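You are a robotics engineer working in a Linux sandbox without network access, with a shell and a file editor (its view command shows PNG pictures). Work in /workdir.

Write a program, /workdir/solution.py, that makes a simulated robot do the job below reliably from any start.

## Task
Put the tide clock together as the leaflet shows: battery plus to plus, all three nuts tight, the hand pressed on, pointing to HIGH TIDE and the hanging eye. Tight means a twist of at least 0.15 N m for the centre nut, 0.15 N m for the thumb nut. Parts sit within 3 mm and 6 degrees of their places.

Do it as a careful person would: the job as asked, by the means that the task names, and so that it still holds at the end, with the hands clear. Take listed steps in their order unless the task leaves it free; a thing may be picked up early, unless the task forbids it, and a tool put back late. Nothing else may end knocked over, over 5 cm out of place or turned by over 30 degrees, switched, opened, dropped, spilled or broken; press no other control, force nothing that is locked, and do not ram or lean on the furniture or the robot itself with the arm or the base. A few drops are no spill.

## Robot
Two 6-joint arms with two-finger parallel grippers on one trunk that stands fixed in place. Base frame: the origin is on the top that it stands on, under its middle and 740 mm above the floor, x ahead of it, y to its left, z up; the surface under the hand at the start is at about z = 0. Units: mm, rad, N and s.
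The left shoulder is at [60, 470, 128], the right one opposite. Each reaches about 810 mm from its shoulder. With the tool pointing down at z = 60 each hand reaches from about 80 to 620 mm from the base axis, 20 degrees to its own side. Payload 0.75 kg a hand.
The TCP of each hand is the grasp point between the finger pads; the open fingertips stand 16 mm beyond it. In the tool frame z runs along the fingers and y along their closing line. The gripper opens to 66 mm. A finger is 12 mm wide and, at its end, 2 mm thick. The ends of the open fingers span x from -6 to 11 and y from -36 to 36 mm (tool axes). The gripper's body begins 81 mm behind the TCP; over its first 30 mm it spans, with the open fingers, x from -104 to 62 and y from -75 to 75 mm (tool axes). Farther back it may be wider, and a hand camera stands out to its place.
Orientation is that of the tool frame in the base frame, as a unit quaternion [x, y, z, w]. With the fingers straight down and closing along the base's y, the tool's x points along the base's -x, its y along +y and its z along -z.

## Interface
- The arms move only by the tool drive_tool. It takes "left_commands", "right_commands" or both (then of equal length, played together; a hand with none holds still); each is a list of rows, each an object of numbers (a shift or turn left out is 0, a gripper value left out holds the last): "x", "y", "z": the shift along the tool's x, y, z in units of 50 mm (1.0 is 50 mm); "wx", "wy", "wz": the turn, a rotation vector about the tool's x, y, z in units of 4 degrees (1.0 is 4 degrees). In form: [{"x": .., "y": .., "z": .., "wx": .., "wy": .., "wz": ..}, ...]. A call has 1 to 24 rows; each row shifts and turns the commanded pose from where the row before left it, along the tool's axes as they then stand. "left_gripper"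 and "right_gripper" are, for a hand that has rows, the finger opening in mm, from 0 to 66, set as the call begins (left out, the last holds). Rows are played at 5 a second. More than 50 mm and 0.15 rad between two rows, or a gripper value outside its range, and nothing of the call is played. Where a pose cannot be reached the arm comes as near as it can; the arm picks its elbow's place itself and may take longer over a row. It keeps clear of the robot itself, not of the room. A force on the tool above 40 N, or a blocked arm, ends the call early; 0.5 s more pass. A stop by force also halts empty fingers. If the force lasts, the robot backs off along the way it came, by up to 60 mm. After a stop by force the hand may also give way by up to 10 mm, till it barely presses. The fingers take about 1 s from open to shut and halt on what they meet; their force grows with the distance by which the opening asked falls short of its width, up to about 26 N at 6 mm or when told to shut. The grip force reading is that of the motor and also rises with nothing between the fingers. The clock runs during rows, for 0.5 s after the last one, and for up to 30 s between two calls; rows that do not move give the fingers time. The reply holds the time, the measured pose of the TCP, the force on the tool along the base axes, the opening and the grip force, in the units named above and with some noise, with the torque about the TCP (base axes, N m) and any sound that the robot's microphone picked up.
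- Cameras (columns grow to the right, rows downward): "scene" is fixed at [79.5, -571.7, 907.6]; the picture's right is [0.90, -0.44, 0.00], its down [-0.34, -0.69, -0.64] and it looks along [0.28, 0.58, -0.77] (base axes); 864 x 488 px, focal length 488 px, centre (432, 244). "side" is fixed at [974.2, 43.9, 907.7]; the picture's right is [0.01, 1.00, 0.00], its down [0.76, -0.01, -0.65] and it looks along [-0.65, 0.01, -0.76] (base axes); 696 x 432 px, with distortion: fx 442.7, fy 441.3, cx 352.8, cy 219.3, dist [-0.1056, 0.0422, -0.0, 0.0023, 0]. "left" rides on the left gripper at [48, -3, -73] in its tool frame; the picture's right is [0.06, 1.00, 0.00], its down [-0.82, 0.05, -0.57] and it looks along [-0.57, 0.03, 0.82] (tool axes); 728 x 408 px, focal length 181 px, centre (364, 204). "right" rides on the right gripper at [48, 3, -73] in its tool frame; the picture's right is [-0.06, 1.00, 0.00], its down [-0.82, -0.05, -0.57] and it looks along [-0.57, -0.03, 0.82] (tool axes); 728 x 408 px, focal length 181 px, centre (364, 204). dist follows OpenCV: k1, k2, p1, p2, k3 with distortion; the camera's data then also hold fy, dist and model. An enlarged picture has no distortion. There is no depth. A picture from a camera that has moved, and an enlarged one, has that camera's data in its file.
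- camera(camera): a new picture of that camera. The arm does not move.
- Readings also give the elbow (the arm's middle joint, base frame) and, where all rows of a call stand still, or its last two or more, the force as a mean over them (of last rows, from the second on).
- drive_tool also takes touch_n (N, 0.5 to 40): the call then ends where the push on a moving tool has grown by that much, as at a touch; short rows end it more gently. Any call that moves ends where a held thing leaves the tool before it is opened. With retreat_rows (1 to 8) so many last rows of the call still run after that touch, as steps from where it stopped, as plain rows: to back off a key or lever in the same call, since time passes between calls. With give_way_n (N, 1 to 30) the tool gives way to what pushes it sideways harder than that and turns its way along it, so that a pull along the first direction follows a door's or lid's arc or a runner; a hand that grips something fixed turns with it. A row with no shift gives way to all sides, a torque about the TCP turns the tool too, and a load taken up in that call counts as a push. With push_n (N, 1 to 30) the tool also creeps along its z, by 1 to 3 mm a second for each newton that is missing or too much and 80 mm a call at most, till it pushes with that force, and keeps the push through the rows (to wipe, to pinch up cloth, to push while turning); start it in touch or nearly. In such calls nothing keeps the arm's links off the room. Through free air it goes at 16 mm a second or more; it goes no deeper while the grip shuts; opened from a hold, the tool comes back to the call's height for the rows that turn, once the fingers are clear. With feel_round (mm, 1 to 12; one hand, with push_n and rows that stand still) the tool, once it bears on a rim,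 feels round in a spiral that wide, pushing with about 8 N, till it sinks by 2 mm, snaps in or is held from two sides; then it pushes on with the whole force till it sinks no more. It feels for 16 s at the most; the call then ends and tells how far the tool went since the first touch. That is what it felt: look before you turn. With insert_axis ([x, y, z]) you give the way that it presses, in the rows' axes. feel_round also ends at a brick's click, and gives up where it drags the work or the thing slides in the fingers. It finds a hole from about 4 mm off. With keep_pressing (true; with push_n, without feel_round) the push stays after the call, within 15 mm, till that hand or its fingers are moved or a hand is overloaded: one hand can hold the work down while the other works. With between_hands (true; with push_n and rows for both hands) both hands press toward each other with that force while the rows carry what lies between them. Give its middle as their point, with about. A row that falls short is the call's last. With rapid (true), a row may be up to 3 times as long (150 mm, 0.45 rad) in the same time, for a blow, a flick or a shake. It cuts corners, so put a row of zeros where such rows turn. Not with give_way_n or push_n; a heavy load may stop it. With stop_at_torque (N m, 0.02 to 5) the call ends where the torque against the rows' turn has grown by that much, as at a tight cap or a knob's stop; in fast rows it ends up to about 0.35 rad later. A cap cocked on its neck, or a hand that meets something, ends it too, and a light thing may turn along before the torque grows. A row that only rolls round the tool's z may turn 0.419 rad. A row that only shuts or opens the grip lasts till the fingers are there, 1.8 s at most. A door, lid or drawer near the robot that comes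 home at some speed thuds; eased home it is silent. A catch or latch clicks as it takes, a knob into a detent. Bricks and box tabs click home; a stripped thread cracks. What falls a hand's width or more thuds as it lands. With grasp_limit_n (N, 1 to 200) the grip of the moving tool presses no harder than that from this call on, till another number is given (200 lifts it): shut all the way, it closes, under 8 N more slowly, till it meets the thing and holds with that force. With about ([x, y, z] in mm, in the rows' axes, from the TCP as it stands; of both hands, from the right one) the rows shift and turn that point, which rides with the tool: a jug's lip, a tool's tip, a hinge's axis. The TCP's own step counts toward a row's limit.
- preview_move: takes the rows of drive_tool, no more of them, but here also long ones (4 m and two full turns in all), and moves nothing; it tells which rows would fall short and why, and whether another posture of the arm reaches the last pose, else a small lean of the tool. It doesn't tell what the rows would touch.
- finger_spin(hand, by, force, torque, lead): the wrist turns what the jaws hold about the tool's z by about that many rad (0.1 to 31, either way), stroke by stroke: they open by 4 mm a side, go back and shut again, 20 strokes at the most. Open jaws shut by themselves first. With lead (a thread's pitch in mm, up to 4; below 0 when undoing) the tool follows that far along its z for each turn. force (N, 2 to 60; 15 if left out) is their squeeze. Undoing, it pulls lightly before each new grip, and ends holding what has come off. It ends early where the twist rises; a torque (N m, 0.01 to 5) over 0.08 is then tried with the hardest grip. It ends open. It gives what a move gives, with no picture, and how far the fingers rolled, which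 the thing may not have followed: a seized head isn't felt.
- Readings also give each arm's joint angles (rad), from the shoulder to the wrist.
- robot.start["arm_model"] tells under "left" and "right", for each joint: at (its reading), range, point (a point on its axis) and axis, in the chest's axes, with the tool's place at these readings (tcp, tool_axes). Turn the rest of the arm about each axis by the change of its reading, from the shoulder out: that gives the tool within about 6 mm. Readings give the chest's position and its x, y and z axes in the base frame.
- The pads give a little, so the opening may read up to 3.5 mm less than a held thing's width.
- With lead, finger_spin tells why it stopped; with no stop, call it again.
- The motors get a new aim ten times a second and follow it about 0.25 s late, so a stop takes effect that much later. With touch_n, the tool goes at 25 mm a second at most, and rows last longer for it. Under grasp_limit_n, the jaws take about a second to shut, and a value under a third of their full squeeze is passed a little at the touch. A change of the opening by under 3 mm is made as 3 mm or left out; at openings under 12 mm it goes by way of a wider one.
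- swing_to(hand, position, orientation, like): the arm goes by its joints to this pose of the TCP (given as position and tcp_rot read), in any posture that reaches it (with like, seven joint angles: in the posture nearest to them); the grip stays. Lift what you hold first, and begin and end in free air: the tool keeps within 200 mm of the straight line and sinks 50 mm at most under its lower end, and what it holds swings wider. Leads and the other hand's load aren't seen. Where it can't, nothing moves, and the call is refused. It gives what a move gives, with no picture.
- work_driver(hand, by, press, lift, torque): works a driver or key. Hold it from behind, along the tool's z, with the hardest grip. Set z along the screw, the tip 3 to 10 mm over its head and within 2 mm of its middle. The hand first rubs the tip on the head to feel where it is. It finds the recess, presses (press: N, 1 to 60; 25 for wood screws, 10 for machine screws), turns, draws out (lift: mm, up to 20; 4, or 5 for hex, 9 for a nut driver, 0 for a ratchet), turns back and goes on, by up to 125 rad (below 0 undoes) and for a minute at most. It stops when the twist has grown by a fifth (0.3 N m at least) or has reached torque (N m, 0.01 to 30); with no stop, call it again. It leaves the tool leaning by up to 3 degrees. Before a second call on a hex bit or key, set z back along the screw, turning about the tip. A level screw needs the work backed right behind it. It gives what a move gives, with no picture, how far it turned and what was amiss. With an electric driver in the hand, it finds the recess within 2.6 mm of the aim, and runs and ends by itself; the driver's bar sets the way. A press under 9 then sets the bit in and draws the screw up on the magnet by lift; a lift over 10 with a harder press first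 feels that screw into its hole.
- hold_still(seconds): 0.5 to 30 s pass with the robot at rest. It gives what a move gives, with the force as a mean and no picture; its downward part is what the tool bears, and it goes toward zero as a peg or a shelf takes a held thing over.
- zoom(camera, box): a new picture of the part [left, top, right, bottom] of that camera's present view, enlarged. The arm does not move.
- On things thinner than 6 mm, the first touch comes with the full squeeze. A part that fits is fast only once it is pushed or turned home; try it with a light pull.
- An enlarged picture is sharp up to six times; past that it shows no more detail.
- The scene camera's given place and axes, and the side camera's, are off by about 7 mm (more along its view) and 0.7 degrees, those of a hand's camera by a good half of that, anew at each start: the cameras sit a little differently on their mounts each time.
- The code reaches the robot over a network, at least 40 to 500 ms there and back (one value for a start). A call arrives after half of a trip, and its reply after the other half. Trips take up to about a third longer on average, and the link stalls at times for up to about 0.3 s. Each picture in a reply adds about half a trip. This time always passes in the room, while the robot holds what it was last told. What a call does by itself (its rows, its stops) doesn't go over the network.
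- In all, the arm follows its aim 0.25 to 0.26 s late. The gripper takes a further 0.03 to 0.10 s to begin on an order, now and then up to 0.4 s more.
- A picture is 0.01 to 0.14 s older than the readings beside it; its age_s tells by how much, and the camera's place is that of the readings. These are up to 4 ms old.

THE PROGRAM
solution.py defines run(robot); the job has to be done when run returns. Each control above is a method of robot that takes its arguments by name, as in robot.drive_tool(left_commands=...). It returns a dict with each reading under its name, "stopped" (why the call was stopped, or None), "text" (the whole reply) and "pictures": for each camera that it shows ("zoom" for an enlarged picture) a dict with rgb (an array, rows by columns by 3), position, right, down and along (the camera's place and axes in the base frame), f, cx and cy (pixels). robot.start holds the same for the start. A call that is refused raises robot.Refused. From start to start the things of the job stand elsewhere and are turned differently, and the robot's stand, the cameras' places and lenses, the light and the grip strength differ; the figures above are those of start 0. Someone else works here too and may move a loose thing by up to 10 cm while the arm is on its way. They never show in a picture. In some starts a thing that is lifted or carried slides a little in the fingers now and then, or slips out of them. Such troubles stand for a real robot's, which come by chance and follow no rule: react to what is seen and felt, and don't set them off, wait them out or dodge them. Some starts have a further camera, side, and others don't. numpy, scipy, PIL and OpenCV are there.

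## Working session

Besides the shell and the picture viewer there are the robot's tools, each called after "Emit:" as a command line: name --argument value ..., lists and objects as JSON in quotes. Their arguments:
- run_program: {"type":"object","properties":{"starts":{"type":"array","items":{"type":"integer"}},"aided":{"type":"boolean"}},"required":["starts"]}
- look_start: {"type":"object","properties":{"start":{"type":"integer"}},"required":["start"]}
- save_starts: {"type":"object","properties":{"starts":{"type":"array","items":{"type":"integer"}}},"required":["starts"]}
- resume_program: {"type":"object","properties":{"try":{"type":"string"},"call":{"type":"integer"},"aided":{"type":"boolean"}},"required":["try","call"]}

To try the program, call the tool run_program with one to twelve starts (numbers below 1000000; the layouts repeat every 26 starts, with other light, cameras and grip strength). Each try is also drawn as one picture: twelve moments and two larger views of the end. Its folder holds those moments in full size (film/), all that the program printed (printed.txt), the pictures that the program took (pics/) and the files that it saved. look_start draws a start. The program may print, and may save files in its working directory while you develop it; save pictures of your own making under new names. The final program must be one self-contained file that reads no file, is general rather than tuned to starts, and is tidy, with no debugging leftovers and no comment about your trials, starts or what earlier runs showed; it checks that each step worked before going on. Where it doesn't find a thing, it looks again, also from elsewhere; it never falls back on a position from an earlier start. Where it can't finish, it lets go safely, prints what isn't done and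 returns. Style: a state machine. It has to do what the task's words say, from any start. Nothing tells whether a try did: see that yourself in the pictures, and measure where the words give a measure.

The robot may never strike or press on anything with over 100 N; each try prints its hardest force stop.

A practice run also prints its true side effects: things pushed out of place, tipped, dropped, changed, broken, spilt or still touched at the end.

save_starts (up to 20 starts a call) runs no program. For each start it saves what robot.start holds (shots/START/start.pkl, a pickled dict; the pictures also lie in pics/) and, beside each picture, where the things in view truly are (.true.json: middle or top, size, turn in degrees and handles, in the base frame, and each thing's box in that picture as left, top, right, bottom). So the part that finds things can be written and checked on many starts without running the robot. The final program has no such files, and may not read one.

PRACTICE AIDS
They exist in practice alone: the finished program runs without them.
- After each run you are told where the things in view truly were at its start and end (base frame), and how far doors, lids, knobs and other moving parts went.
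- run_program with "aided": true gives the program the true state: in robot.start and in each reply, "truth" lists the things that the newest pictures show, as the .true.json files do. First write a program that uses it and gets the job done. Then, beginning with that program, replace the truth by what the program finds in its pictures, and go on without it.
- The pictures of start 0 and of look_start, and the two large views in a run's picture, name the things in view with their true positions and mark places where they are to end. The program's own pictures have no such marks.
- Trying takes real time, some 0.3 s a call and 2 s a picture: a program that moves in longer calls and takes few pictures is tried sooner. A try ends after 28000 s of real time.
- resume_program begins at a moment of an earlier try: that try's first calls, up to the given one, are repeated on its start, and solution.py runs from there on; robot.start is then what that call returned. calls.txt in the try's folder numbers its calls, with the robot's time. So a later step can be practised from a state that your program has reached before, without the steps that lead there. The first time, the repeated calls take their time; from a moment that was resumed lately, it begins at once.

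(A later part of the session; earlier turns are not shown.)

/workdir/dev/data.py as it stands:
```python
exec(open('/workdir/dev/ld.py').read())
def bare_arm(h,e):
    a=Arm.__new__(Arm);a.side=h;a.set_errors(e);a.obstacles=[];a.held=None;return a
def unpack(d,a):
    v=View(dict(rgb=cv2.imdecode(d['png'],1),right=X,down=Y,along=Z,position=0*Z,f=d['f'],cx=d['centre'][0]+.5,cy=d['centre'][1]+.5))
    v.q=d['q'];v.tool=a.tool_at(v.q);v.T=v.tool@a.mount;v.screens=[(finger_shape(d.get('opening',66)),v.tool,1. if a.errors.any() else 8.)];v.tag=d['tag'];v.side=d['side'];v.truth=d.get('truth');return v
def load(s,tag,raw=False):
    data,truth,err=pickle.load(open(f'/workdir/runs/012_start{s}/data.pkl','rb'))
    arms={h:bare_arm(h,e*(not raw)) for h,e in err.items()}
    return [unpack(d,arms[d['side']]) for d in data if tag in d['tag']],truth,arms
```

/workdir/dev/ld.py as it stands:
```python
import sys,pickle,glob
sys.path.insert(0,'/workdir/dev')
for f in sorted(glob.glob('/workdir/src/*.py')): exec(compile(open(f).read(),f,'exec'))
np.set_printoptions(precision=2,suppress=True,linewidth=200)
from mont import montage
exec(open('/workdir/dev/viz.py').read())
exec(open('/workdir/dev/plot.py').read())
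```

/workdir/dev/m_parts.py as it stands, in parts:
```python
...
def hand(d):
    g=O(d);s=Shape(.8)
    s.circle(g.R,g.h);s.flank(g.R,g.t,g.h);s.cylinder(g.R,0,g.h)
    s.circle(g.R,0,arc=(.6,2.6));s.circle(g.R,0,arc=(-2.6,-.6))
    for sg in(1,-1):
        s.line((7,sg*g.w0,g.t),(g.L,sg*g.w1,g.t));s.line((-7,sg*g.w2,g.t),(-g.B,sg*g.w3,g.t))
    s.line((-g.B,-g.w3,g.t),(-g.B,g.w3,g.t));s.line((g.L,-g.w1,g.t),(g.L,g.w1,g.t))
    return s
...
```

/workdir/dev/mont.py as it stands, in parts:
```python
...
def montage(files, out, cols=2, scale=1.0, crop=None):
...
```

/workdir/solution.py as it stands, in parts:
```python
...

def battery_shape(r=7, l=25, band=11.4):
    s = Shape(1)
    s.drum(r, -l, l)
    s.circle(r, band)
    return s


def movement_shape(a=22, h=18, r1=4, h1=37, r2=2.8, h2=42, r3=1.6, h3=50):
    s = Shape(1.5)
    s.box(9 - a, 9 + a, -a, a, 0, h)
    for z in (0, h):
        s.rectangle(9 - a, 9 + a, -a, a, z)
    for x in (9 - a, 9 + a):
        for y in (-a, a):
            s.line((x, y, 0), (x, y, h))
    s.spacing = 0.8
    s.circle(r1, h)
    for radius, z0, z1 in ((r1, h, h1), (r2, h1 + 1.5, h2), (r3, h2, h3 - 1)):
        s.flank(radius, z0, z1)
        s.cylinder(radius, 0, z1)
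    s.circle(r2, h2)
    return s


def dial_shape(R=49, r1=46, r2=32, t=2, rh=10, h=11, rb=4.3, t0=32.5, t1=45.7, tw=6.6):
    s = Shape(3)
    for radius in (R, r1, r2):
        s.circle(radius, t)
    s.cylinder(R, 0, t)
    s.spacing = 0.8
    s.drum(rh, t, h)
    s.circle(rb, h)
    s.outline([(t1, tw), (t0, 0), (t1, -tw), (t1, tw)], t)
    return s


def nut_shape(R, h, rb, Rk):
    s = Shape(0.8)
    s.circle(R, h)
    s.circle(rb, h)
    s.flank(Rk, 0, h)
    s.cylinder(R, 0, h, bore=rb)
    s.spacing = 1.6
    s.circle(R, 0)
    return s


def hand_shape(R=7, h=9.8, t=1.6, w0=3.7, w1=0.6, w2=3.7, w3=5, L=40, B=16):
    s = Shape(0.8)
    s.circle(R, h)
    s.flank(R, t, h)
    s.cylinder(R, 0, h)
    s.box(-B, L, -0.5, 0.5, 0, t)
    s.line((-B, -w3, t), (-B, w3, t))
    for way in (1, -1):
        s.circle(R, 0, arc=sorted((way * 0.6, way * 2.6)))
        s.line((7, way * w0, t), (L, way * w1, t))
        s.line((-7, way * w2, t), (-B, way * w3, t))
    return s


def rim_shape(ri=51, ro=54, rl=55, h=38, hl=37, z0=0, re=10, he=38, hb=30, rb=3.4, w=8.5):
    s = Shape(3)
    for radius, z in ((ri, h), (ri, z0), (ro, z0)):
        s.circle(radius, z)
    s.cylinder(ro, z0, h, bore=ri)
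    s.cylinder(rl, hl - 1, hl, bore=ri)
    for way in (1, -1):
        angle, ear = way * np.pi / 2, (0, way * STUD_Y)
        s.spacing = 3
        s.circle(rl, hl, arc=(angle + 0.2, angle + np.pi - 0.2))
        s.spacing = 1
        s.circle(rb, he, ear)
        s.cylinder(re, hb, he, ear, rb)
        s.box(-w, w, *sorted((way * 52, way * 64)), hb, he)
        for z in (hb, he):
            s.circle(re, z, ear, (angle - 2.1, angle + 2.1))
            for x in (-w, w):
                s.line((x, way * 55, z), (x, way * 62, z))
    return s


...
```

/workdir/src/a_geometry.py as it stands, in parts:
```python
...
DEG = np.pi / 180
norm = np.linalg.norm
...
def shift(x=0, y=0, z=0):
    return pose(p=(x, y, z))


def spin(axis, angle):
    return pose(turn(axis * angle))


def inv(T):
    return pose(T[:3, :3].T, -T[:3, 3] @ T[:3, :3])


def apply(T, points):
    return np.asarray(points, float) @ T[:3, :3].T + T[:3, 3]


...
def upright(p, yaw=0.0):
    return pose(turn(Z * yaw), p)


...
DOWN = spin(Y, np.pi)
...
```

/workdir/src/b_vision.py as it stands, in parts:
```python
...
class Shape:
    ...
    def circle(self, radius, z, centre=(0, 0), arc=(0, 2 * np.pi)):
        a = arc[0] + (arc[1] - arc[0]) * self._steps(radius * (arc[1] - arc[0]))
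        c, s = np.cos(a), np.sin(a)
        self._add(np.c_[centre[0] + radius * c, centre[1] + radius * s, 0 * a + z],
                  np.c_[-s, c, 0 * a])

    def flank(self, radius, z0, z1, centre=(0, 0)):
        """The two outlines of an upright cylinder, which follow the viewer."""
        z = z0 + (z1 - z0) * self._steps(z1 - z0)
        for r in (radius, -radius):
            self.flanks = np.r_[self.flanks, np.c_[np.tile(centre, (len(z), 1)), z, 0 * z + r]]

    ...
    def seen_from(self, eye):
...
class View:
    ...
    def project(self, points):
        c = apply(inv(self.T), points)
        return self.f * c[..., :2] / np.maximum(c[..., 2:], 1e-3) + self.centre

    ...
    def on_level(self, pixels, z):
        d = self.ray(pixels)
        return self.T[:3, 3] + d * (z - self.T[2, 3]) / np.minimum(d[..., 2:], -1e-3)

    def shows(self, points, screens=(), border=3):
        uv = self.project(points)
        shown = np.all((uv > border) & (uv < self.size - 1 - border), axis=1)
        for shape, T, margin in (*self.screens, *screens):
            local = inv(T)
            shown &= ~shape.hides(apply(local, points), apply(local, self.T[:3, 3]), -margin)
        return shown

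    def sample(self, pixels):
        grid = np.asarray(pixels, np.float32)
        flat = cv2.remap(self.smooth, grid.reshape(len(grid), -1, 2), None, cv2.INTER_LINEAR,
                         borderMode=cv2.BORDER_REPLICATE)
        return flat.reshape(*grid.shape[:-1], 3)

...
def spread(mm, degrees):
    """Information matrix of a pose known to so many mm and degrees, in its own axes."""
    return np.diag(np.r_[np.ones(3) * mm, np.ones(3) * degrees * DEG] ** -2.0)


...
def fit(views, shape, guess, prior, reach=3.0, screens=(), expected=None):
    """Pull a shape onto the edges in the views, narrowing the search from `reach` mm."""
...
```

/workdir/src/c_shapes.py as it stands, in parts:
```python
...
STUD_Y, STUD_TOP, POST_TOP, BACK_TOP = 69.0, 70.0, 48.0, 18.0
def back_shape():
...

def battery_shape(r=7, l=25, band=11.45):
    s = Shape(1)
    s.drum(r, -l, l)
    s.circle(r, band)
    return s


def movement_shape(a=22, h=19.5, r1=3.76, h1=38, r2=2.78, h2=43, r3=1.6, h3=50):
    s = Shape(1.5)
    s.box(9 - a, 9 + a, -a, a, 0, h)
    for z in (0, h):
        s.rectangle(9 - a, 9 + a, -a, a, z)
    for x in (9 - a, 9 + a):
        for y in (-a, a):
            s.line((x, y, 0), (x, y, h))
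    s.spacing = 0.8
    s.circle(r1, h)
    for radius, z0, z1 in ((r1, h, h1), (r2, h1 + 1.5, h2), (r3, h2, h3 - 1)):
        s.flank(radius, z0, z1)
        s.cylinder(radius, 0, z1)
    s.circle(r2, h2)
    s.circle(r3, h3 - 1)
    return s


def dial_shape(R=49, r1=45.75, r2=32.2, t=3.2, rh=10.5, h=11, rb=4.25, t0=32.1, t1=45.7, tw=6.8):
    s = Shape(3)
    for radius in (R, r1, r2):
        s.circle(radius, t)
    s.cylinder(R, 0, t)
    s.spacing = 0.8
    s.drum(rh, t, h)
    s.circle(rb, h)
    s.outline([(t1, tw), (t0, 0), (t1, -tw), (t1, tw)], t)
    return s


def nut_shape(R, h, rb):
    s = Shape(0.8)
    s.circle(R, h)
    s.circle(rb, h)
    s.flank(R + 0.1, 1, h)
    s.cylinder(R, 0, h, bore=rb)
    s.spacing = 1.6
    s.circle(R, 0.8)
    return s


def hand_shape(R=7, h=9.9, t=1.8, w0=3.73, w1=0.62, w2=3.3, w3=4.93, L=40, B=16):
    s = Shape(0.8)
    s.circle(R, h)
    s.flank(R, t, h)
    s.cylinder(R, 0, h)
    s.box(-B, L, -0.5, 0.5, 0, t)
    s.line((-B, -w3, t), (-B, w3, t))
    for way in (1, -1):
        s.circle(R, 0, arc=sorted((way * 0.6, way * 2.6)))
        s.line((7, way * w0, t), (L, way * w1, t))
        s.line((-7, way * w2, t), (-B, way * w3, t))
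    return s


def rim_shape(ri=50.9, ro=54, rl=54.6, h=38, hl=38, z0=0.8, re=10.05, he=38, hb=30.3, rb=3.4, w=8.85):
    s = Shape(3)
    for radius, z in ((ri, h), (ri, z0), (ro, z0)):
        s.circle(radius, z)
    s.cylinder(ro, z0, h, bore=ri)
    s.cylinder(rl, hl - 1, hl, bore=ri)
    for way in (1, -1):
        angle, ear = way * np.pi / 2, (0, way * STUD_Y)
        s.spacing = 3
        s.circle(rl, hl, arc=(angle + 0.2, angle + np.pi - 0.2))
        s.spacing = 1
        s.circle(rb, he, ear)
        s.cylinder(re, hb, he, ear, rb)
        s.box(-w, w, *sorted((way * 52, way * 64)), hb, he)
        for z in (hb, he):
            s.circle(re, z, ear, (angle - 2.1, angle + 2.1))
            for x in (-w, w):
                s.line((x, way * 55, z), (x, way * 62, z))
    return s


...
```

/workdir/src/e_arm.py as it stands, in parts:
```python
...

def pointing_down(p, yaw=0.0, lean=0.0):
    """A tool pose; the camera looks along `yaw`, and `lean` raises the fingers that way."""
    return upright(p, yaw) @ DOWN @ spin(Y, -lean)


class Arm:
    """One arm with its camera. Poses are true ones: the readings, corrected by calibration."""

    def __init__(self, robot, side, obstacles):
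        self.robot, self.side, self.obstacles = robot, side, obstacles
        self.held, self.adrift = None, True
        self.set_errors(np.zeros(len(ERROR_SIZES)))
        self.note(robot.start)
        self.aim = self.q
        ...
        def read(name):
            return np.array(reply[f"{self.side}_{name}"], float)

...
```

View /workdir/tmp/b.png

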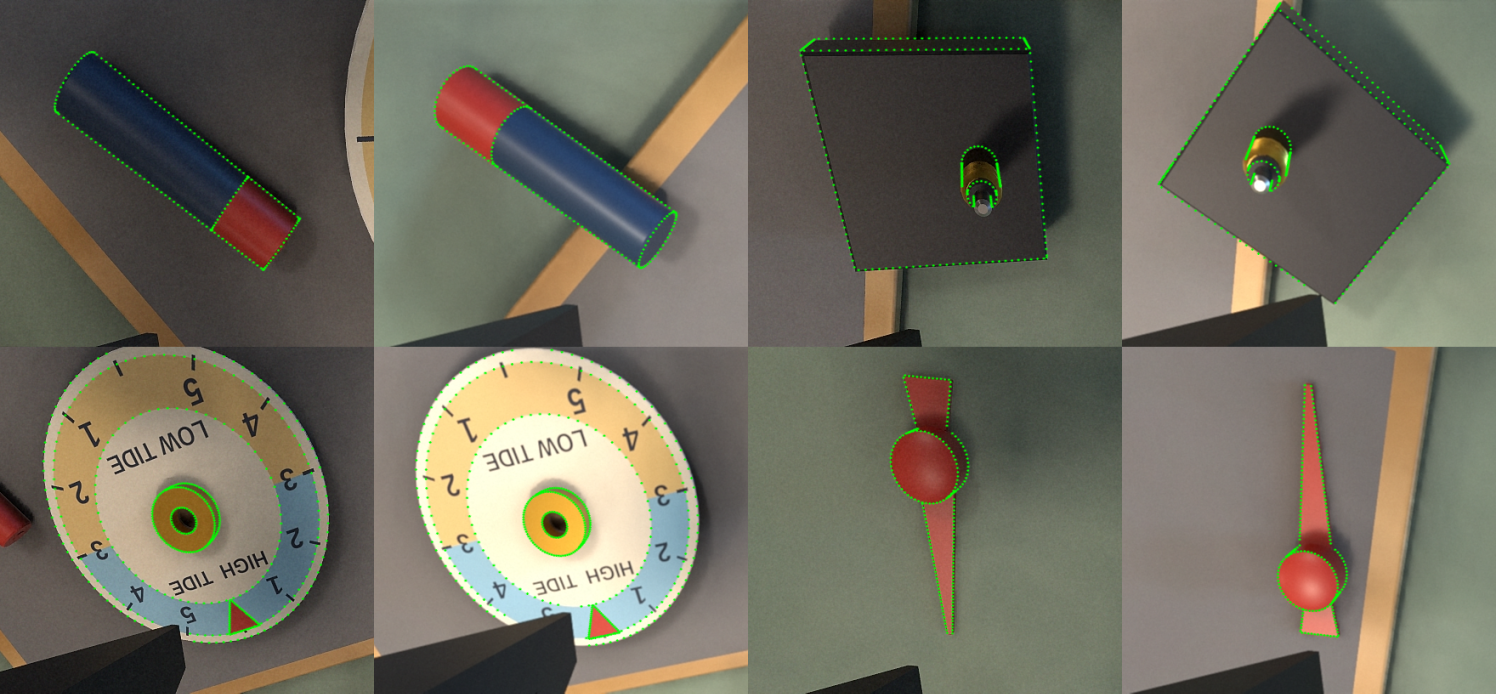

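View /workdir/tmp/c.png

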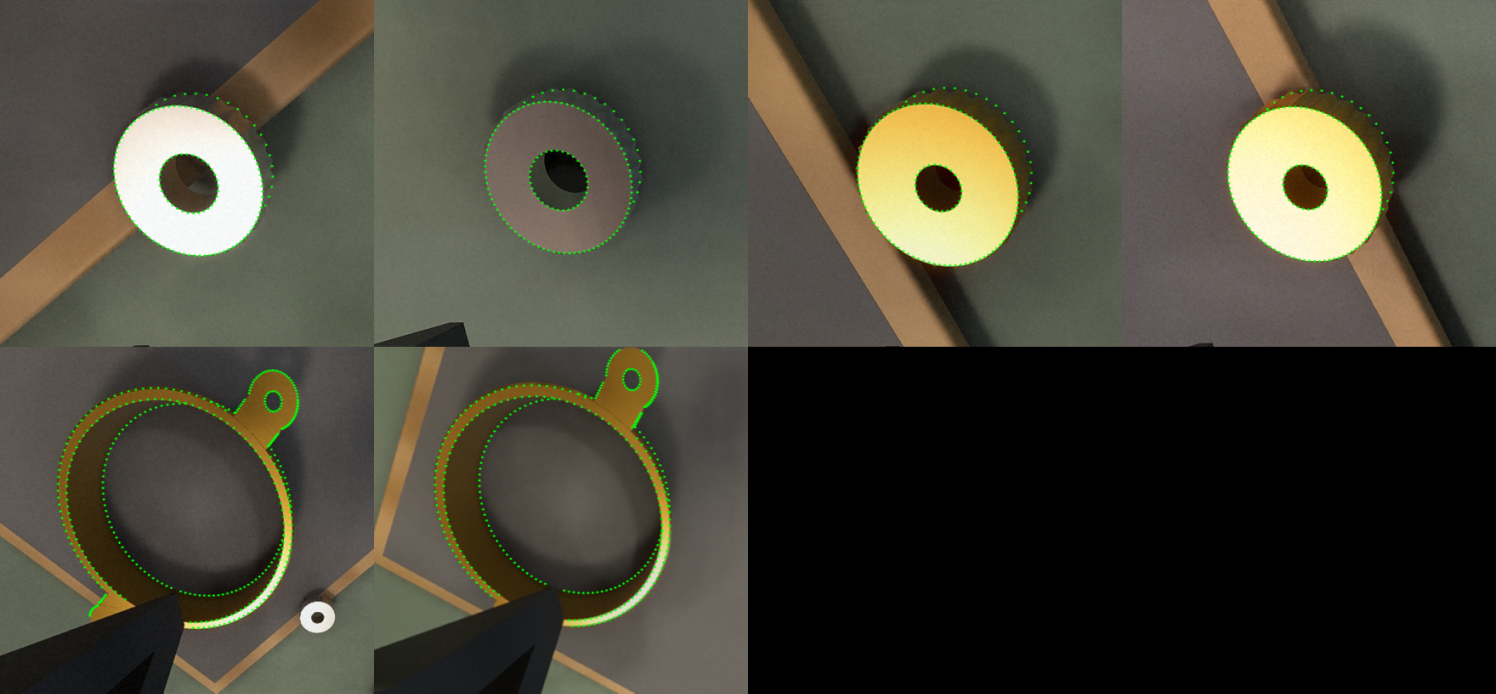

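```bash
cd /workdir && python3 - <<'E'
s=open('src/c_shapes.py').read()
s=s.replace("band=11.4)","band=11.45)")
s=s.replace("a=22, h=18, r1=4, h1=37, r2=2.8, h2=42, r3=1.6, h3=50","a=22, h=19.5, r1=3.76, h1=38, r2=2.78, h2=43, r3=1.6, h3=50")
s=s.replace("    s.circle(r2, h2)\n","    s.circle(r2, h2)\n    s.circle(r3, h3 - 1)\n")
s=s.replace("R=49, r1=46, r2=32, t=2, rh=10, h=11, rb=4.3, t0=32.5, t1=45.7, tw=6.6","R=49, r1=45.75, r2=32.2, t=3.2, rh=10.5, h=11, rb=4.25, t0=32.1, t1=45.7, tw=6.8")
s=s.replace("def nut_shape(R, h, rb, Rk)","def nut_shape(R, h, rb)").replace("s.flank(Rk, 0, h)","s.flank(R + 0.1, 1, h)").replace("    s.spacing = 1.6\n    s.circle(R, 0)","    s.spacing = 1.6\n    s.circle(R, 0.8)")
s=s.replace("R=7, h=9.8, t=1.6, w0=3.7, w1=0.6, w2=3.7, w3=5,","R=7, h=9.9, t=1.8, w0=3.73, w1=0.62, w2=3.3, w3=4.93,")
s=s.replace("ri=51, ro=54, rl=55, h=38, hl=37, z0=0, re=10, he=38, hb=30, rb=3.4, w=8.5","ri=50.9, ro=54, rl=54.6, h=38, hl=38, z0=0.8, re=10.05, he=38, hb=30.3, rb=3.4, w=8.85")
open('src/c_shapes.py','w').write(s)
E
cat > tmp/v.py <<'E'
exec(open('/workdir/dev/data.py').read())
P={**pickle.load(open('tmp/poses_battery.pkl','rb')),**pickle.load(open('tmp/poses_centre nut.pkl','rb'))}
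ring=lambda r,z,a0=0,a1=360,n=12:[(r*np.cos(a),r*np.sin(a),z) for a in np.linspace(a0,a1,n,endpoint=False)*DEG]
pr={'battery':{'b.blue':[(-7,0,z) for z in range(-20,8,5)],'b.red':[(-7,0,z) for z in (15,18,21)]},
'clock movement':{'m.dark':[(x,y,18) for x in(-8,12,26) for y in(-16,16)],'m.bush':[(0,0,z) for z in(24,28,32)]},
'tide dial':{'d.blue':ring(35,2,20,80),'d.yel':ring(35,2,100,260),'d.white':ring(15,2)},'clock hand':{'h.red':[(x,0,1.5) for x in(-13,14,20)]+[(0,0,10)]},
'porthole rim':{'r.top':ring(52.7,38)},'centre nut':{'c.top':ring(8,11)},'thumb nut':{'t.top':ring(8,13)},
'back':{'k.wood':ring(60,18),'k.holder':[(-29,y,22) for y in(-10,0,10)],'table':ring(100,0,130,230)+ring(125,0,-20,20)},
'board':{'board':ring(115,8),'edge':[(x,y,8) for x in(-126,126) for y in(-90,-30,30,90)]},'leaf':{'leaflet':[(-75+20,y,35) for y in(-180,-150,150,180,0)]}}
S={}
for s in range(26,38):
    V,tr,_=load(s,'');V=[v for v in V if v.tag!='fingers']
    items=[(t.rstrip('0123456789'),T) for (k,t),T in P.items() if k==s and (s,t) not in((29,'centre nut'),(31,'porthole rim'),(35,'clock movement'))]
    U=lambda n:upright([*tr[n]['centre'][:2],0],(tr[n]['yaw']+90)*DEG)
    items+=[('back',U('tide clock back')@shift(-8.5)),('board',U('porthole board')),('board',U('movement board')),('leaf',U('tide clock leaflet'))]
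    for v in V:
        for n,T in items:
            for k,p in pr[n].items():
                p=apply(T,p);p=p[v.shows(p)]
                if len(p)>2: S.setdefault(k,[]).append(np.median(v.sample(v.project(p)),0))
for k,c in S.items():
    l=np.log(np.array(c)+8);q=lambda a:np.percentile(a,[2,10,50,90,98])
    print(f'{k:9}','r-g',q(l[:,0]-l[:,1]),'g-b',q(l[:,1]-l[:,2]),'G',q(np.array(c)[:,1]).round(),q(2*l[:,1]-l[:,0]-l[:,2]) if k in('table','board','c.top','leaflet') else '')
E
python3 tmp/v.py | sed 's/  */ /g'
```

```text
c.top r-g [-0.05 -0.01 0.07 0.14 0.16] g-b [-0.03 0. 0.08 0.16 0.3 ] G [ 51. 69. 103. 222. 246.] [-0.07 -0.05 -0. 0.14 0.25]
r.top r-g [0.03 0.12 0.27 0.33 0.37] g-b [0.28 0.4 0.73 0.98 1.01] G [ 54. 70. 127. 204. 231.] 
table r-g [-0.13 -0.1 -0.06 -0. 0.23] g-b [0.06 0.1 0.14 0.18 0.35] G [ 94. 107. 125. 148. 170.] [0.05 0.14 0.2 0.23 0.25]
board r-g [0. 0.03 0.06 0.11 0.13] g-b [-0.05 -0.01 0.04 0.08 0.2 ] G [ 79. 87. 101. 119. 141.] [-0.1 -0.07 -0.03 0.01 0.11]
edge r-g [0.13 0.17 0.25 0.29 0.33] g-b [0.08 0.21 0.35 0.44 0.47] G [103. 114. 136. 160. 188.] 
leaflet r-g [0.01 0.03 0.06 0.1 0.11] g-b [-0.01 0.04 0.08 0.11 0.11] G [123. 133. 148. 180. 205.] [-0.04 -0.02 0.01 0.04 0.05]
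t.top r-g [0. 0.05 0.27 0.34 0.38] g-b [0.11 0.31 0.87 1.01 1.03] G [ 55. 65. 111. 216. 249.] 
k.wood r-g [0.29 0.31 0.35 0.4 0.42] g-b [0.22 0.25 0.31 0.38 0.43] G [ 65. 72. 82. 96. 117.] 
m.dark r-g [-0.28 -0.11 0.02 0.08 0.08] g-b [-0.25 -0.18 -0.02 0.05 0.06] G [ 35. 41. 56. 91. 148.] 
m.bush r-g [0.05 0.12 0.26 0.32 0.39] g-b [0.14 0.32 0.73 1.02 1.03] G [ 36. 41. 67. 102. 130.] 
b.blue r-g [-0.29 -0.2 -0.09 0.12 0.35] g-b [-0.29 -0.26 -0.17 -0.07 0.03] G [ 45. 56. 73. 107. 134.] 
b.red r-g [-0.24 -0.17 0.75 0.99 1.05] g-b [-0.27 -0.2 0.05 0.15 0.2 ] G [ 44. 52. 68. 105. 129.] 
d.blue r-g [-0.26 -0.24 -0.17 -0.1 -0.04] g-b [-0.16 -0.13 -0.07 -0.02 0. ] G [122. 148. 174. 206. 225.] 
d.yel r-g [0.07 0.11 0.17 0.2 0.25] g-b [0.11 0.22 0.33 0.4 0.42] G [134. 151. 179. 209. 232.] 
d.white r-g [0.01 0.04 0.08 0.11 0.15] g-b [0.04 0.07 0.12 0.15 0.18] G [154. 167. 194. 225. 245.] 
h.red r-g [0.05 0.26 0.77 1.02 1.08] g-b [-0.13 -0.06 0.09 0.15 0.18] G [ 39. 48. 74. 117. 144.] 
k.holder r-g [-0.03 0.01 0.07 0.11 0.14] g-b [-0.11 -0.04 0.04 0.09 0.11] G [37. 41. 51. 67. 77.] 
```

```bash
cd /workdir && cat > src/d_parts.py <<'E'


# ------------------------------------------------------------------- parts

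def pointing_down(p, yaw=0.0, lean=0.0):
    """A tool pose; the camera looks along `yaw`, and `lean` raises the fingers that way."""
    return upright(p, yaw) @ DOWN @ spin(Y, -lean)


def angles(count):
    return np.arange(count) * 2 * np.pi / count


def ring(radius, z, arc=(0, 360), count=16):
    a = np.linspace(*arc, count, endpoint=False) * DEG
    return np.c_[radius * np.cos(a), radius * np.sin(a), 0 * a + z]


def grid(xs, ys, zs):
    return np.array([(x, y, z) for x in xs for y in ys for z in zs], float)


class Thing:
    """Something on the table. Its pose T is None while it is unknown or in a hand."""

    def __init__(self, name, shape, extent, T=None):
        self.name, self.shape, self.extent, self.T = name, shape, extent, T


class Grasp:
    """Fingertips at a point of the part, closing on so many mm."""

    def __init__(self, point, yaw, lean, width, rest=np.eye(4), ahead=2.0):
        self.T = rest @ pointing_down(np.add(point, 5 * abs(np.sin(lean)) * Z), yaw, lean) @ shift(-ahead, 0, -16)
        self.lean, self.width = abs(lean), width


class Part(Thing):
    """A thing that can be recognised: by its edges, and by patches of colour.

    `face` is the middle of the side seen from above, `level` its usual height
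    over the table, and `attitudes` are the ways in which the part may lie.
    """

    def __init__(self, name, shape, extent, face, level, attitudes, patches, grasps=(), seats=(), entry=0.0):
        super().__init__(name, shape, extent)
        self.face, self.level, self.attitudes, self.patches = np.array(face, float), level, attitudes, patches
        self.grasps, self.seats, self.entry = grasps, seats, entry
        self.in_hand, self.mounted = None, False

    @property
    def spot(self):
        return apply(self.T, self.face)


LEANS = np.radians([0, 10, -10, 20, -20, 32, -32])
FLAT = [spin(Z, a) for a in angles(36)]
MOVEMENT_TOP = BACK_TOP + 19.5
PIN_TOP = BACK_TOP + 50


def make_back():
    return Part("back", back_shape(), 105, (0, 0, BACK_TOP), BACK_TOP, FLAT,
                [("wood", ring(73, BACK_TOP)), ("-wood", ring(98, BACK_TOP)), ("-table", ring(8, 7) + 89 * X),
                 ("-wood", grid([-29], [-18, -9, 0, 9, 18], [22]))])


def make_battery():
    rest = spin(Y, -np.pi / 2)
    return Part("battery", battery_shape(), 27, (0, 0, 0), 12, [T @ inv(rest) for T in FLAT],
                [("blue", grid([0], [-3, 3], range(-21, 8, 7))), ("red", grid([0], [-3, 3], [16, 21]))],
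                [Grasp((0, 0, -4), yaw, lean, 14, rest) for yaw in angles(2) for lean in LEANS],
                [upright((-29, 0, 29), -np.pi / 2) @ inv(rest)], entry=10)


def make_movement():
    return Part("movement", movement_shape(), 52, (9, 0, 19.5), 25, FLAT,
                [("dark", grid([-8, 9, 26], [-17, 17], [19.5])), ("-table", grid([-9, 18, 27], [-18, 0, 18], [19.5])),
                 ("-dark", ring(44, 19.5) + 9 * X), ("warm", grid([0], [0], [27, 30, 33]))],
                [Grasp((9, 0, 9.5), yaw, lean, 44) for yaw in angles(4) for lean in LEANS],
                [shift(z=BACK_TOP)], entry=5)


def make_dial():
    return Part("dial", dial_shape(), 51, (0, 0, 3.2), 21, FLAT,
                [("blue", np.r_[ring(36, 3.2, (20, 85), 6), ring(36, 3.2, (-20, -85), 6)]),
                 ("warm", ring(36, 3.2, (100, 270))), ("light", ring(17, 3.2)), ("red", grid([40, 43], [0], [3.2]))],
                [Grasp((0, 0, 4.5), yaw, 0, 21) for yaw in angles(24)],
                [shift(z=MOVEMENT_TOP)], entry=PIN_TOP - MOVEMENT_TOP)


def make_nut(name, radius, height, bore, tint, place, tip):
    tilts = [np.eye(4)] + [spin(Z, a) @ spin(Y, tilt * DEG) for tilt in (24, 45) for a in angles(8)]
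    return Part(name, nut_shape(radius, height, bore), 19, (0, 0, height), height + 4, tilts,
                [(tint, ring(8, height)), ("-table", ring(8, height))],
                [Grasp((0, 0, 3), yaw, lean, 2 * radius + 0.5, ahead=0) for yaw in angles(24) for lean in LEANS],
                [upright(place, a) for a in angles(24)], entry=tip - place[2])


def make_hand():
    return Part("hand", hand_shape(), 41, (0, 0, 1.8), 7, [spin(Z, a) for a in angles(48)],
                [("red", grid([-13, 12, 17, 22, 27], [0], [1.8])), ("red", ring(3, 5, count=6)),
                 ("-red", grid([17, 22, 27], [-7, 7], [1.8])), ("-blue", ring(13, 1.8))],
                [Grasp((0, 0, 2.5), yaw, lean, 14) for yaw in angles(2) for lean in LEANS],
                [shift(z=61)], entry=PIN_TOP - 61)


def make_rim():
    walls = [a + half for a in np.radians([0, 25, -25, 50, -50]) for half in angles(2)]
    return Part("rim", rim_shape(), 88, (0, 0, 38), 45, FLAT[:18],
                [("brass", ring(52.7, 38, count=24)), ("warm", grid([-6, 6], [-72, -62, 62, 72], [38])),
                 ("-brass", ring(15, 38))],
                [Grasp((52.7 * np.cos(a), 52.7 * np.sin(a), 14), a + np.pi / 2 + half, lean, 3.5)
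                 for a in walls for half in angles(2) for lean in LEANS],
                [upright(BACK_TOP * Z, a) for a in angles(2)], entry=STUD_TOP - POST_TOP)


def make_parts():
    """The loose parts in the leaflet's order."""
    return [make_battery(), make_movement(), make_dial(),
            make_nut("centre nut", 10.95, 11, 4.33, "grey", (0, 0, MOVEMENT_TOP + 11), PIN_TOP),
            make_hand(), make_rim(),
            *(make_nut("thumb nut", 11.47, 13, 3.32, "warm", (0, y, POST_TOP + 8), STUD_TOP)
              for y in (-STUD_Y, STUD_Y))]
E
python3 - <<'E'
s=open('/workdir/src/e_arm.py').read()
a=s.index('def pointing_down');b=s.index('class Arm')
open('/workdir/src/e_arm.py','w').write(s[:a]+s[b:])
E
cat > src/d_search.py <<'E'


# ------------------------------------------------------- recognising things

TABLE_LOW, TABLE_HIGH = np.array([-30, -620]), np.array([700, 740])


def ramp(x, a, b):
    return np.clip((x - a) / (b - a), 0, 1)


def tint(name, rgb, level):
    """How well colours, from 0 to 1, answer to a name; `level` is the table's brightness."""
    if name[0] == "-":
        return 1 - tint(name[1:], rgb, level)
    r, g, b = np.moveaxis(np.log(rgb + 8), -1, 0)
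    red, yellow, light = r - g, g - b, rgb[..., 1] / level
    return {"table": lambda: ramp(yellow - red, 0.06, 0.13) * ramp(red, 0.06, 0.01) * ramp(light, 1.75, 1.5),
            "grey": lambda: ramp(abs(yellow - red), 0.2, 0.1) * ramp(abs(red + yellow - 0.1), 0.4, 0.25),
            "red": lambda: ramp(red - yellow, 0.15, 0.4),
            "blue": lambda: ramp(red + yellow, 0, -0.15),
            "warm": lambda: np.maximum(ramp(red + yellow, 0.22, 0.42) * ramp(yellow, 0.12, 0.24), ramp(r, 5.4, 5.5)),
            "brass": lambda: np.maximum(ramp(yellow - red, 0.15, 0.3) * ramp(yellow, 0.22, 0.35), ramp(g, 5.4, 5.5)),
            "wood": lambda: ramp(red, 0.17, 0.28) * ramp(abs(yellow - red), 0.3, 0.17),
            "dark": lambda: ramp(light, 0.95, 0.55),
            "light": lambda: ramp(light, 0.85, 1.15)}[name]()


def table_level(view):
    rgb = view.smooth[::6, ::6].reshape(-1, 3)
    green = rgb[tint("table", rgb, 255) > 0.5, 1]
    return np.median(np.r_[green[green > 50], np.full(100, 120.0)])


class TopView:
    """A view redrawn as seen from above, true to scale at one height. Rows run along x."""

    def __init__(self, view, level, cell, low=None, high=None):
        if low is None:
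            corners = view.on_level(grid([0, 1], [0, 1], [0])[:, :2] * view.size, level)[:, :2]
            low, high = (np.clip(c, TABLE_LOW, TABLE_HIGH) for c in (corners.min(0), corners.max(0)))
        x, y = np.meshgrid(*(np.arange(a, b + cell, cell) for a, b in zip(low, high)), indexing="ij")
        self.points = np.dstack([x, y, 0 * x + level])
        pixels = view.project(self.points).astype(np.float32)
        blur = 0.4 * cell * view.f / max(view.T[2, 3] - level, 60)
        source = cv2.GaussianBlur(view.smooth, (0, 0), blur) if blur > 0.8 else view.smooth
        self.rgb = cv2.remap(source, pixels, None, cv2.INTER_LINEAR, borderMode=cv2.BORDER_REPLICATE)
        u, v = np.meshgrid(*(np.arange(0, n, 8) for n in view.size))
        clear = view.shows(view.on_level(np.c_[u.ravel(), v.ravel()], level), border=-1).reshape(u.shape)
        self.shown = cv2.remap(clear.astype(np.float32), pixels / 8, None, cv2.INTER_LINEAR) > 0.99

    def edges(self, directions=8):
        """For each direction across an edge, how clearly such an edge passes near each cell."""
        gx, gy = (cv2.Sobel(self.rgb, cv2.CV_32F, *order, scale=1 / 8) for order in ((0, 1), (1, 0)))
        xx, yy, xy = ((a * b).sum(2) for a, b in ((gx, gx), (gy, gy), (gx, gy)))
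        power = xx + yy + 1e-6
        clear = self.shown * power / (power + 12)
        return [cv2.dilate(clear * ramp(((xx - yy) * np.cos(a) + 2 * xy * np.sin(a)) / power, 0.55, 0.9),
                           np.ones((2, 2))) for a in angles(directions)]


def likely_poses(view, part, count, cell=1.25):
    """Where the part's outline and colours match best: (score, [poses]) for each place."""
    top, level = TopView(view, part.level, cell), table_level(view)
    pad = int(part.extent * 1.2 / cell) + 2
    layers = top.edges() + [np.where(top.shown, tint(name, top.rgb, level), 0.25) for name, _ in part.patches]
    layers = np.pad(np.array(layers, np.float32), ((0, 0), (pad, pad), (pad, pad)))

    def probes(attitude):
        T = attitude @ shift(*-part.face)
        points, tangents = part.shape.seen_from(apply(inv(T), 1e4 * Z))
        near = np.abs((points - part.face) @ part.attitudes[0][2, :3]) < 6
        some = np.flatnonzero(near)[np.linspace(0, near.sum() - 1, 48).astype(int)]
        along = tangents[some] @ T[:2, :3].T
        direction = np.round(np.arctan2(along[:, 0], -along[:, 1]) * 8 / np.pi).astype(int) % 8
        groups = [(direction, points[some])] + [(np.full(len(p), 8 + i), p) for i, (_, p) in enumerate(part.patches)]
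        return [np.c_[layer, np.round(apply(T, p)[:, :2] / cell).astype(int) + pad] @ strides for layer, p in groups]

    def scores(cells, templates):
        return np.array([np.prod([flat[cells[:, None] + group].mean(1) + 0.1 for group in groups], axis=0)
                         for groups in templates])

    flat, strides = layers.ravel(), np.array(layers.strides) // 4
    templates = [probes(attitude) for attitude in part.attitudes]
    rng = np.random.default_rng(0)
    blend = [rng.choice(np.concatenate(group), 64) for group in zip(*templates)]
    places = np.argwhere(top.shown[::2, ::2]) * 2
    places = places[np.argsort(-scores(places @ strides[1:], [blend])[0])[:500]]
    places = np.concatenate([np.maximum(places - step, 0) for step in ((0, 0), (0, 1), (1, 0), (1, 1))])
    table = scores(places @ strides[1:], templates)
    found = []
    while len(found) < count and table.size and table.max() > 0:
        near = norm(places - places[table.max(0).argmax()], axis=1) * cell < 10
        ranks = np.argsort(-table[:, near].max(1))[:5]
        spots = top.points[tuple(places[near][table[ranks][:, near].argmax(1)].T)]
        found.append((table.max(), [shift(*p) @ part.attitudes[i] @ shift(*-part.face) for i, p in zip(ranks, spots)]))
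        table[:, near] = 0
    return found


def colour_match(views, part, T):
    """How well the part's patches show their colours, from 0 to 1."""
    marks = []
    for name, patch in part.patches:
        points = apply(T, patch)
        seen = [tint(name, v.sample(v.project(points)), table_level(v))[v.shows(points)] for v in views]
        marks.append((np.concatenate(seen).sum() + 0.25) / (sum(map(len, seen)) + 0.5))
    return np.prod(ramp(np.array(marks), -0.15, 0.6))


def best_fit(views, part, guesses, prior=spread(8, 12), reach=4.0):
    """The fit from any of the guesses that edges and colours bear out best, and its mark."""
    fits = [fit(views, part.shape, guess, prior, reach) for guess in guesses]
    marks = [f.count / (f.count / max(f.share, 1e-3) + 15) * colour_match(views, part, f.T) for f in fits]
    return fits[np.argmax(marks)], max(marks)


def candidates(views, part, allowed, count=6):
    """Poses at which the views may show the part, the best first, with their marks."""
    places = [(score, view, poses) for view in views for score, poses in likely_poses(view, part, 4)
              if allowed(apply(poses[0], part.face), view)]
    places.sort(key=lambda place: -place[0])
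    found = []
    for score, view, poses in places[:count]:
        if score > 0.3 * places[0][0]:
            f, mark = best_fit([view], part, poses, spread(4, 8))
            found.append((mark * score ** 0.25, f.T))
    found.sort(key=lambda entry: -entry[0])
    return [(mark, T) for i, (mark, T) in enumerate(found)
            if all(norm((apply(T, part.face) - apply(U, part.face))[:2]) > 16 for _, U in found[:i])]
E
cat > dev/t_det.py <<'E'
exec(open('/workdir/dev/data.py').read())
import time
cv2.setNumThreads(1)
NM={'back':'tide clock back','battery':'battery','movement':'clock movement','dial':'tide dial','centre nut':'centre nut','hand':'clock hand','rim':'porthole rim','thumb nut':'thumb nut'}
parts=[make_back()]+make_parts()[:-1]
if len(sys.argv)>3: parts=[p for p in parts if p.name in sys.argv[3:]]
for s in range(int(sys.argv[1]),int(sys.argv[2])):
    V,tr,_=load(s,'survey');t0=time.time();out=[]
    for p in parts:
        C=candidates(V,p,lambda a,b:True,10 if 'nut' in p.name else 5)
        ts=[np.array(t['centre'][:2]) for k,t in tr.items() if k.startswith(NM[p.name])]
        out.append(p.name[:4]+':'+','.join(f"{m:.2f}"+('*' if min(norm(apply(T,p.face)[:2]-t) for t in ts)<20 else '') for m,T in C[:4 if 'nut' in p.name else 2]))
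    print(s,' '.join(out).replace('0.','.'),round(time.time()-t0,1))
E
export OPENBLAS_NUM_THREADS=1; (python3 dev/t_det.py 26 32 > tmp/o1 2>&1 &  python3 dev/t_det.py 32 38 > tmp/o2 2>&1; wait); cat tmp/o1 tmp/o2
```

```text
26 back:.57* batt:.78*,.32 move:.72*,.31 dial:.97* cent:.90*,.55,.47,.42 hand:.93*,.65 rim:.91* thum:.98*,.90*,.85,.80 11.4
27 back:.75* batt:.81*,.27 move:.65*,.31 dial:.98* cent:.94*,.81,.41,.41 hand:.73*,.49 rim:.59*,.19* thum:.98*,.97*,.87,.66 11.2
28 back:.57* batt:.78*,.30 move:.27,.24 dial:.99* cent:.88*,.57,.51,.37 hand:.86* rim:1.00* thum:.90*,.90,.73*,.65 10.2
29 back:.67*,.14 batt:.65*,.19 move:.26,.23 dial:.95* cent:.93,.81,.52,.44 hand:.91*,.47 rim:.96* thum:.97,.87*,.86*,.70 11.4
30 back:.79* batt:.77*,.31 move:.66*,.25 dial:.99* cent:.75*,.62,.41,.39 hand:.88* rim:.50* thum:.98*,.96,.92*,.78 11.1
31 back:.70* batt:.79*,.29 move:.22,.21 dial:.95* cent:.71,.43,.41,.37 hand:.84*,.49 rim:.79 thum:.95*,.89*,.84 11.2
32 back:.89* batt:.82*,.30 move:.53*,.31 dial:1.01* cent:.90*,.58,.56,.45 hand:.94* rim:.97* thum:.98*,.89,.83*,.58 11.3
33 back:.36* batt:.75*,.30 move:.23,.21 dial:.97* cent:.92*,.59,.43,.35 hand:.90* rim:.89*,.24* thum:.98*,.91,.85,.65 11.8
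34 back:.69* batt:.83* move:.71*,.28 dial:1.01* cent:.92*,.49,.44,.37 hand:.85*,.56 rim:.93* thum:.96*,.93*,.89,.51 10.9
35 back:.80* batt:.64*,.24 move:.68,.26 dial:.97* cent:.98*,.61,.58,.41 hand:.90* rim:.98* thum:.98*,.96*,.86,.73 11.5
36 back:.45*,.17 batt:.81*,.31 move:.70*,.25 dial:.99* cent:.90*,.63,.48,.34 hand:.91*,.53 rim:.87* thum:.97*,.92*,.90,.83 11.6
37 back:.66* batt:.77*,.36 move:.47*,.28 dial:.98* cent:.89*,.84,.50,.50 hand:.94*,.44 rim:.72* thum:.94*,.90,.88*,.77 12.0
```

```bash
cd /workdir && cat > tmp/v.py <<'E'
exec(open('/workdir/dev/data.py').read())
P={p.name:p for p in make_parts()};P['back']=make_back();ims=[]
for s,n,k in ((28,'movement','clock movement'),(29,'movement','clock movement'),(31,'movement','clock movement'),(33,'movement','clock movement'),(31,'centre nut','centre nut'),(33,'thumb nut','thumb nut'),(33,'back','tide clock back')):
    V,tr,_=load(s,'survey');p=P[n]
    for c in [np.array(t['centre']) for kk,t in tr.items() if kk.startswith(k)]:
      for v in [v for v in V if v.shows(c[None],border=15)[0]][:2]:
        u=v.project(c).astype(int);L=likely_poses(v,p,6)
        near=[(i,round(float(sc),2),round(float(best_fit([v],p,Ts,spread(4,8))[1]),2)) for i,(sc,Ts) in enumerate(L) if norm((apply(Ts[0],p.face)-c)[:2])<20]
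        print(s,n,near,[round(float(l[0]),2) for l in L],table_level(v).round())
        r=40 if n!='back' else 120
        ims.append(cv2.resize(cv2.getRectSubPix(v.rgb[...,::-1].copy(),(2*r,2*r),tuple(map(float,u))),(200,200),interpolation=cv2.INTER_CUBIC))
montage(ims,'tmp/a.png',7,1)
E
python3 tmp/v.py
```

```text
28 movement [] [0.37, 0.36, 0.33, 0.32, 0.32, 0.31] 126.0
28 movement [] [0.44, 0.44, 0.42, 0.39, 0.37, 0.37] 126.0
29 movement [] [0.45, 0.4, 0.4, 0.39, 0.37, 0.36] 157.0
29 movement [] [0.66, 0.64, 0.62, 0.62, 0.56, 0.54] 167.0
31 movement [] [0.35, 0.33, 0.33, 0.32, 0.32, 0.31] 115.0
31 movement [] [0.43, 0.36, 0.36, 0.33, 0.33, 0.32] 120.0
33 movement [(0, 0.42, 0.46), (3, 0.3, 0.22), (4, 0.27, 0.54)] [0.42, 0.39, 0.33, 0.3, 0.27, 0.26] 114.0
33 movement [] [0.44, 0.41, 0.37, 0.34, 0.34, 0.33] 129.0
31 centre nut [] [0.78, 0.63, 0.62, 0.57, 0.56, 0.55] 117.0
31 centre nut [(0, 0.8, 0.67)] [0.8, 0.72, 0.7, 0.69, 0.65, 0.64] 116.0
33 thumb nut [(1, 1.05, 0.47)] [1.17, 1.05, 1.04, 0.85, 0.78, 0.77] 116.0
33 thumb nut [(2, 1.0, 0.56)] [1.33, 1.12, 1.0, 0.86, 0.81, 0.71] 118.0
33 thumb nut [(0, 1.33, 0.92)] [1.33, 1.12, 1.0, 0.86, 0.81, 0.71] 118.0
33 thumb nut [(0, 1.15, 0.65), (1, 0.78, 0.23)] [1.15, 0.78, 0.56, 0.55, 0.55, 0.54] 117.0
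33 back [(0, 1.14, 0.35), (1, 0.61, 0.38), (2, 0.42, 0.43), (3, 0.32, 0.26)] [1.14, 0.61, 0.42, 0.32, 0.31, 0.27] 134.0
```

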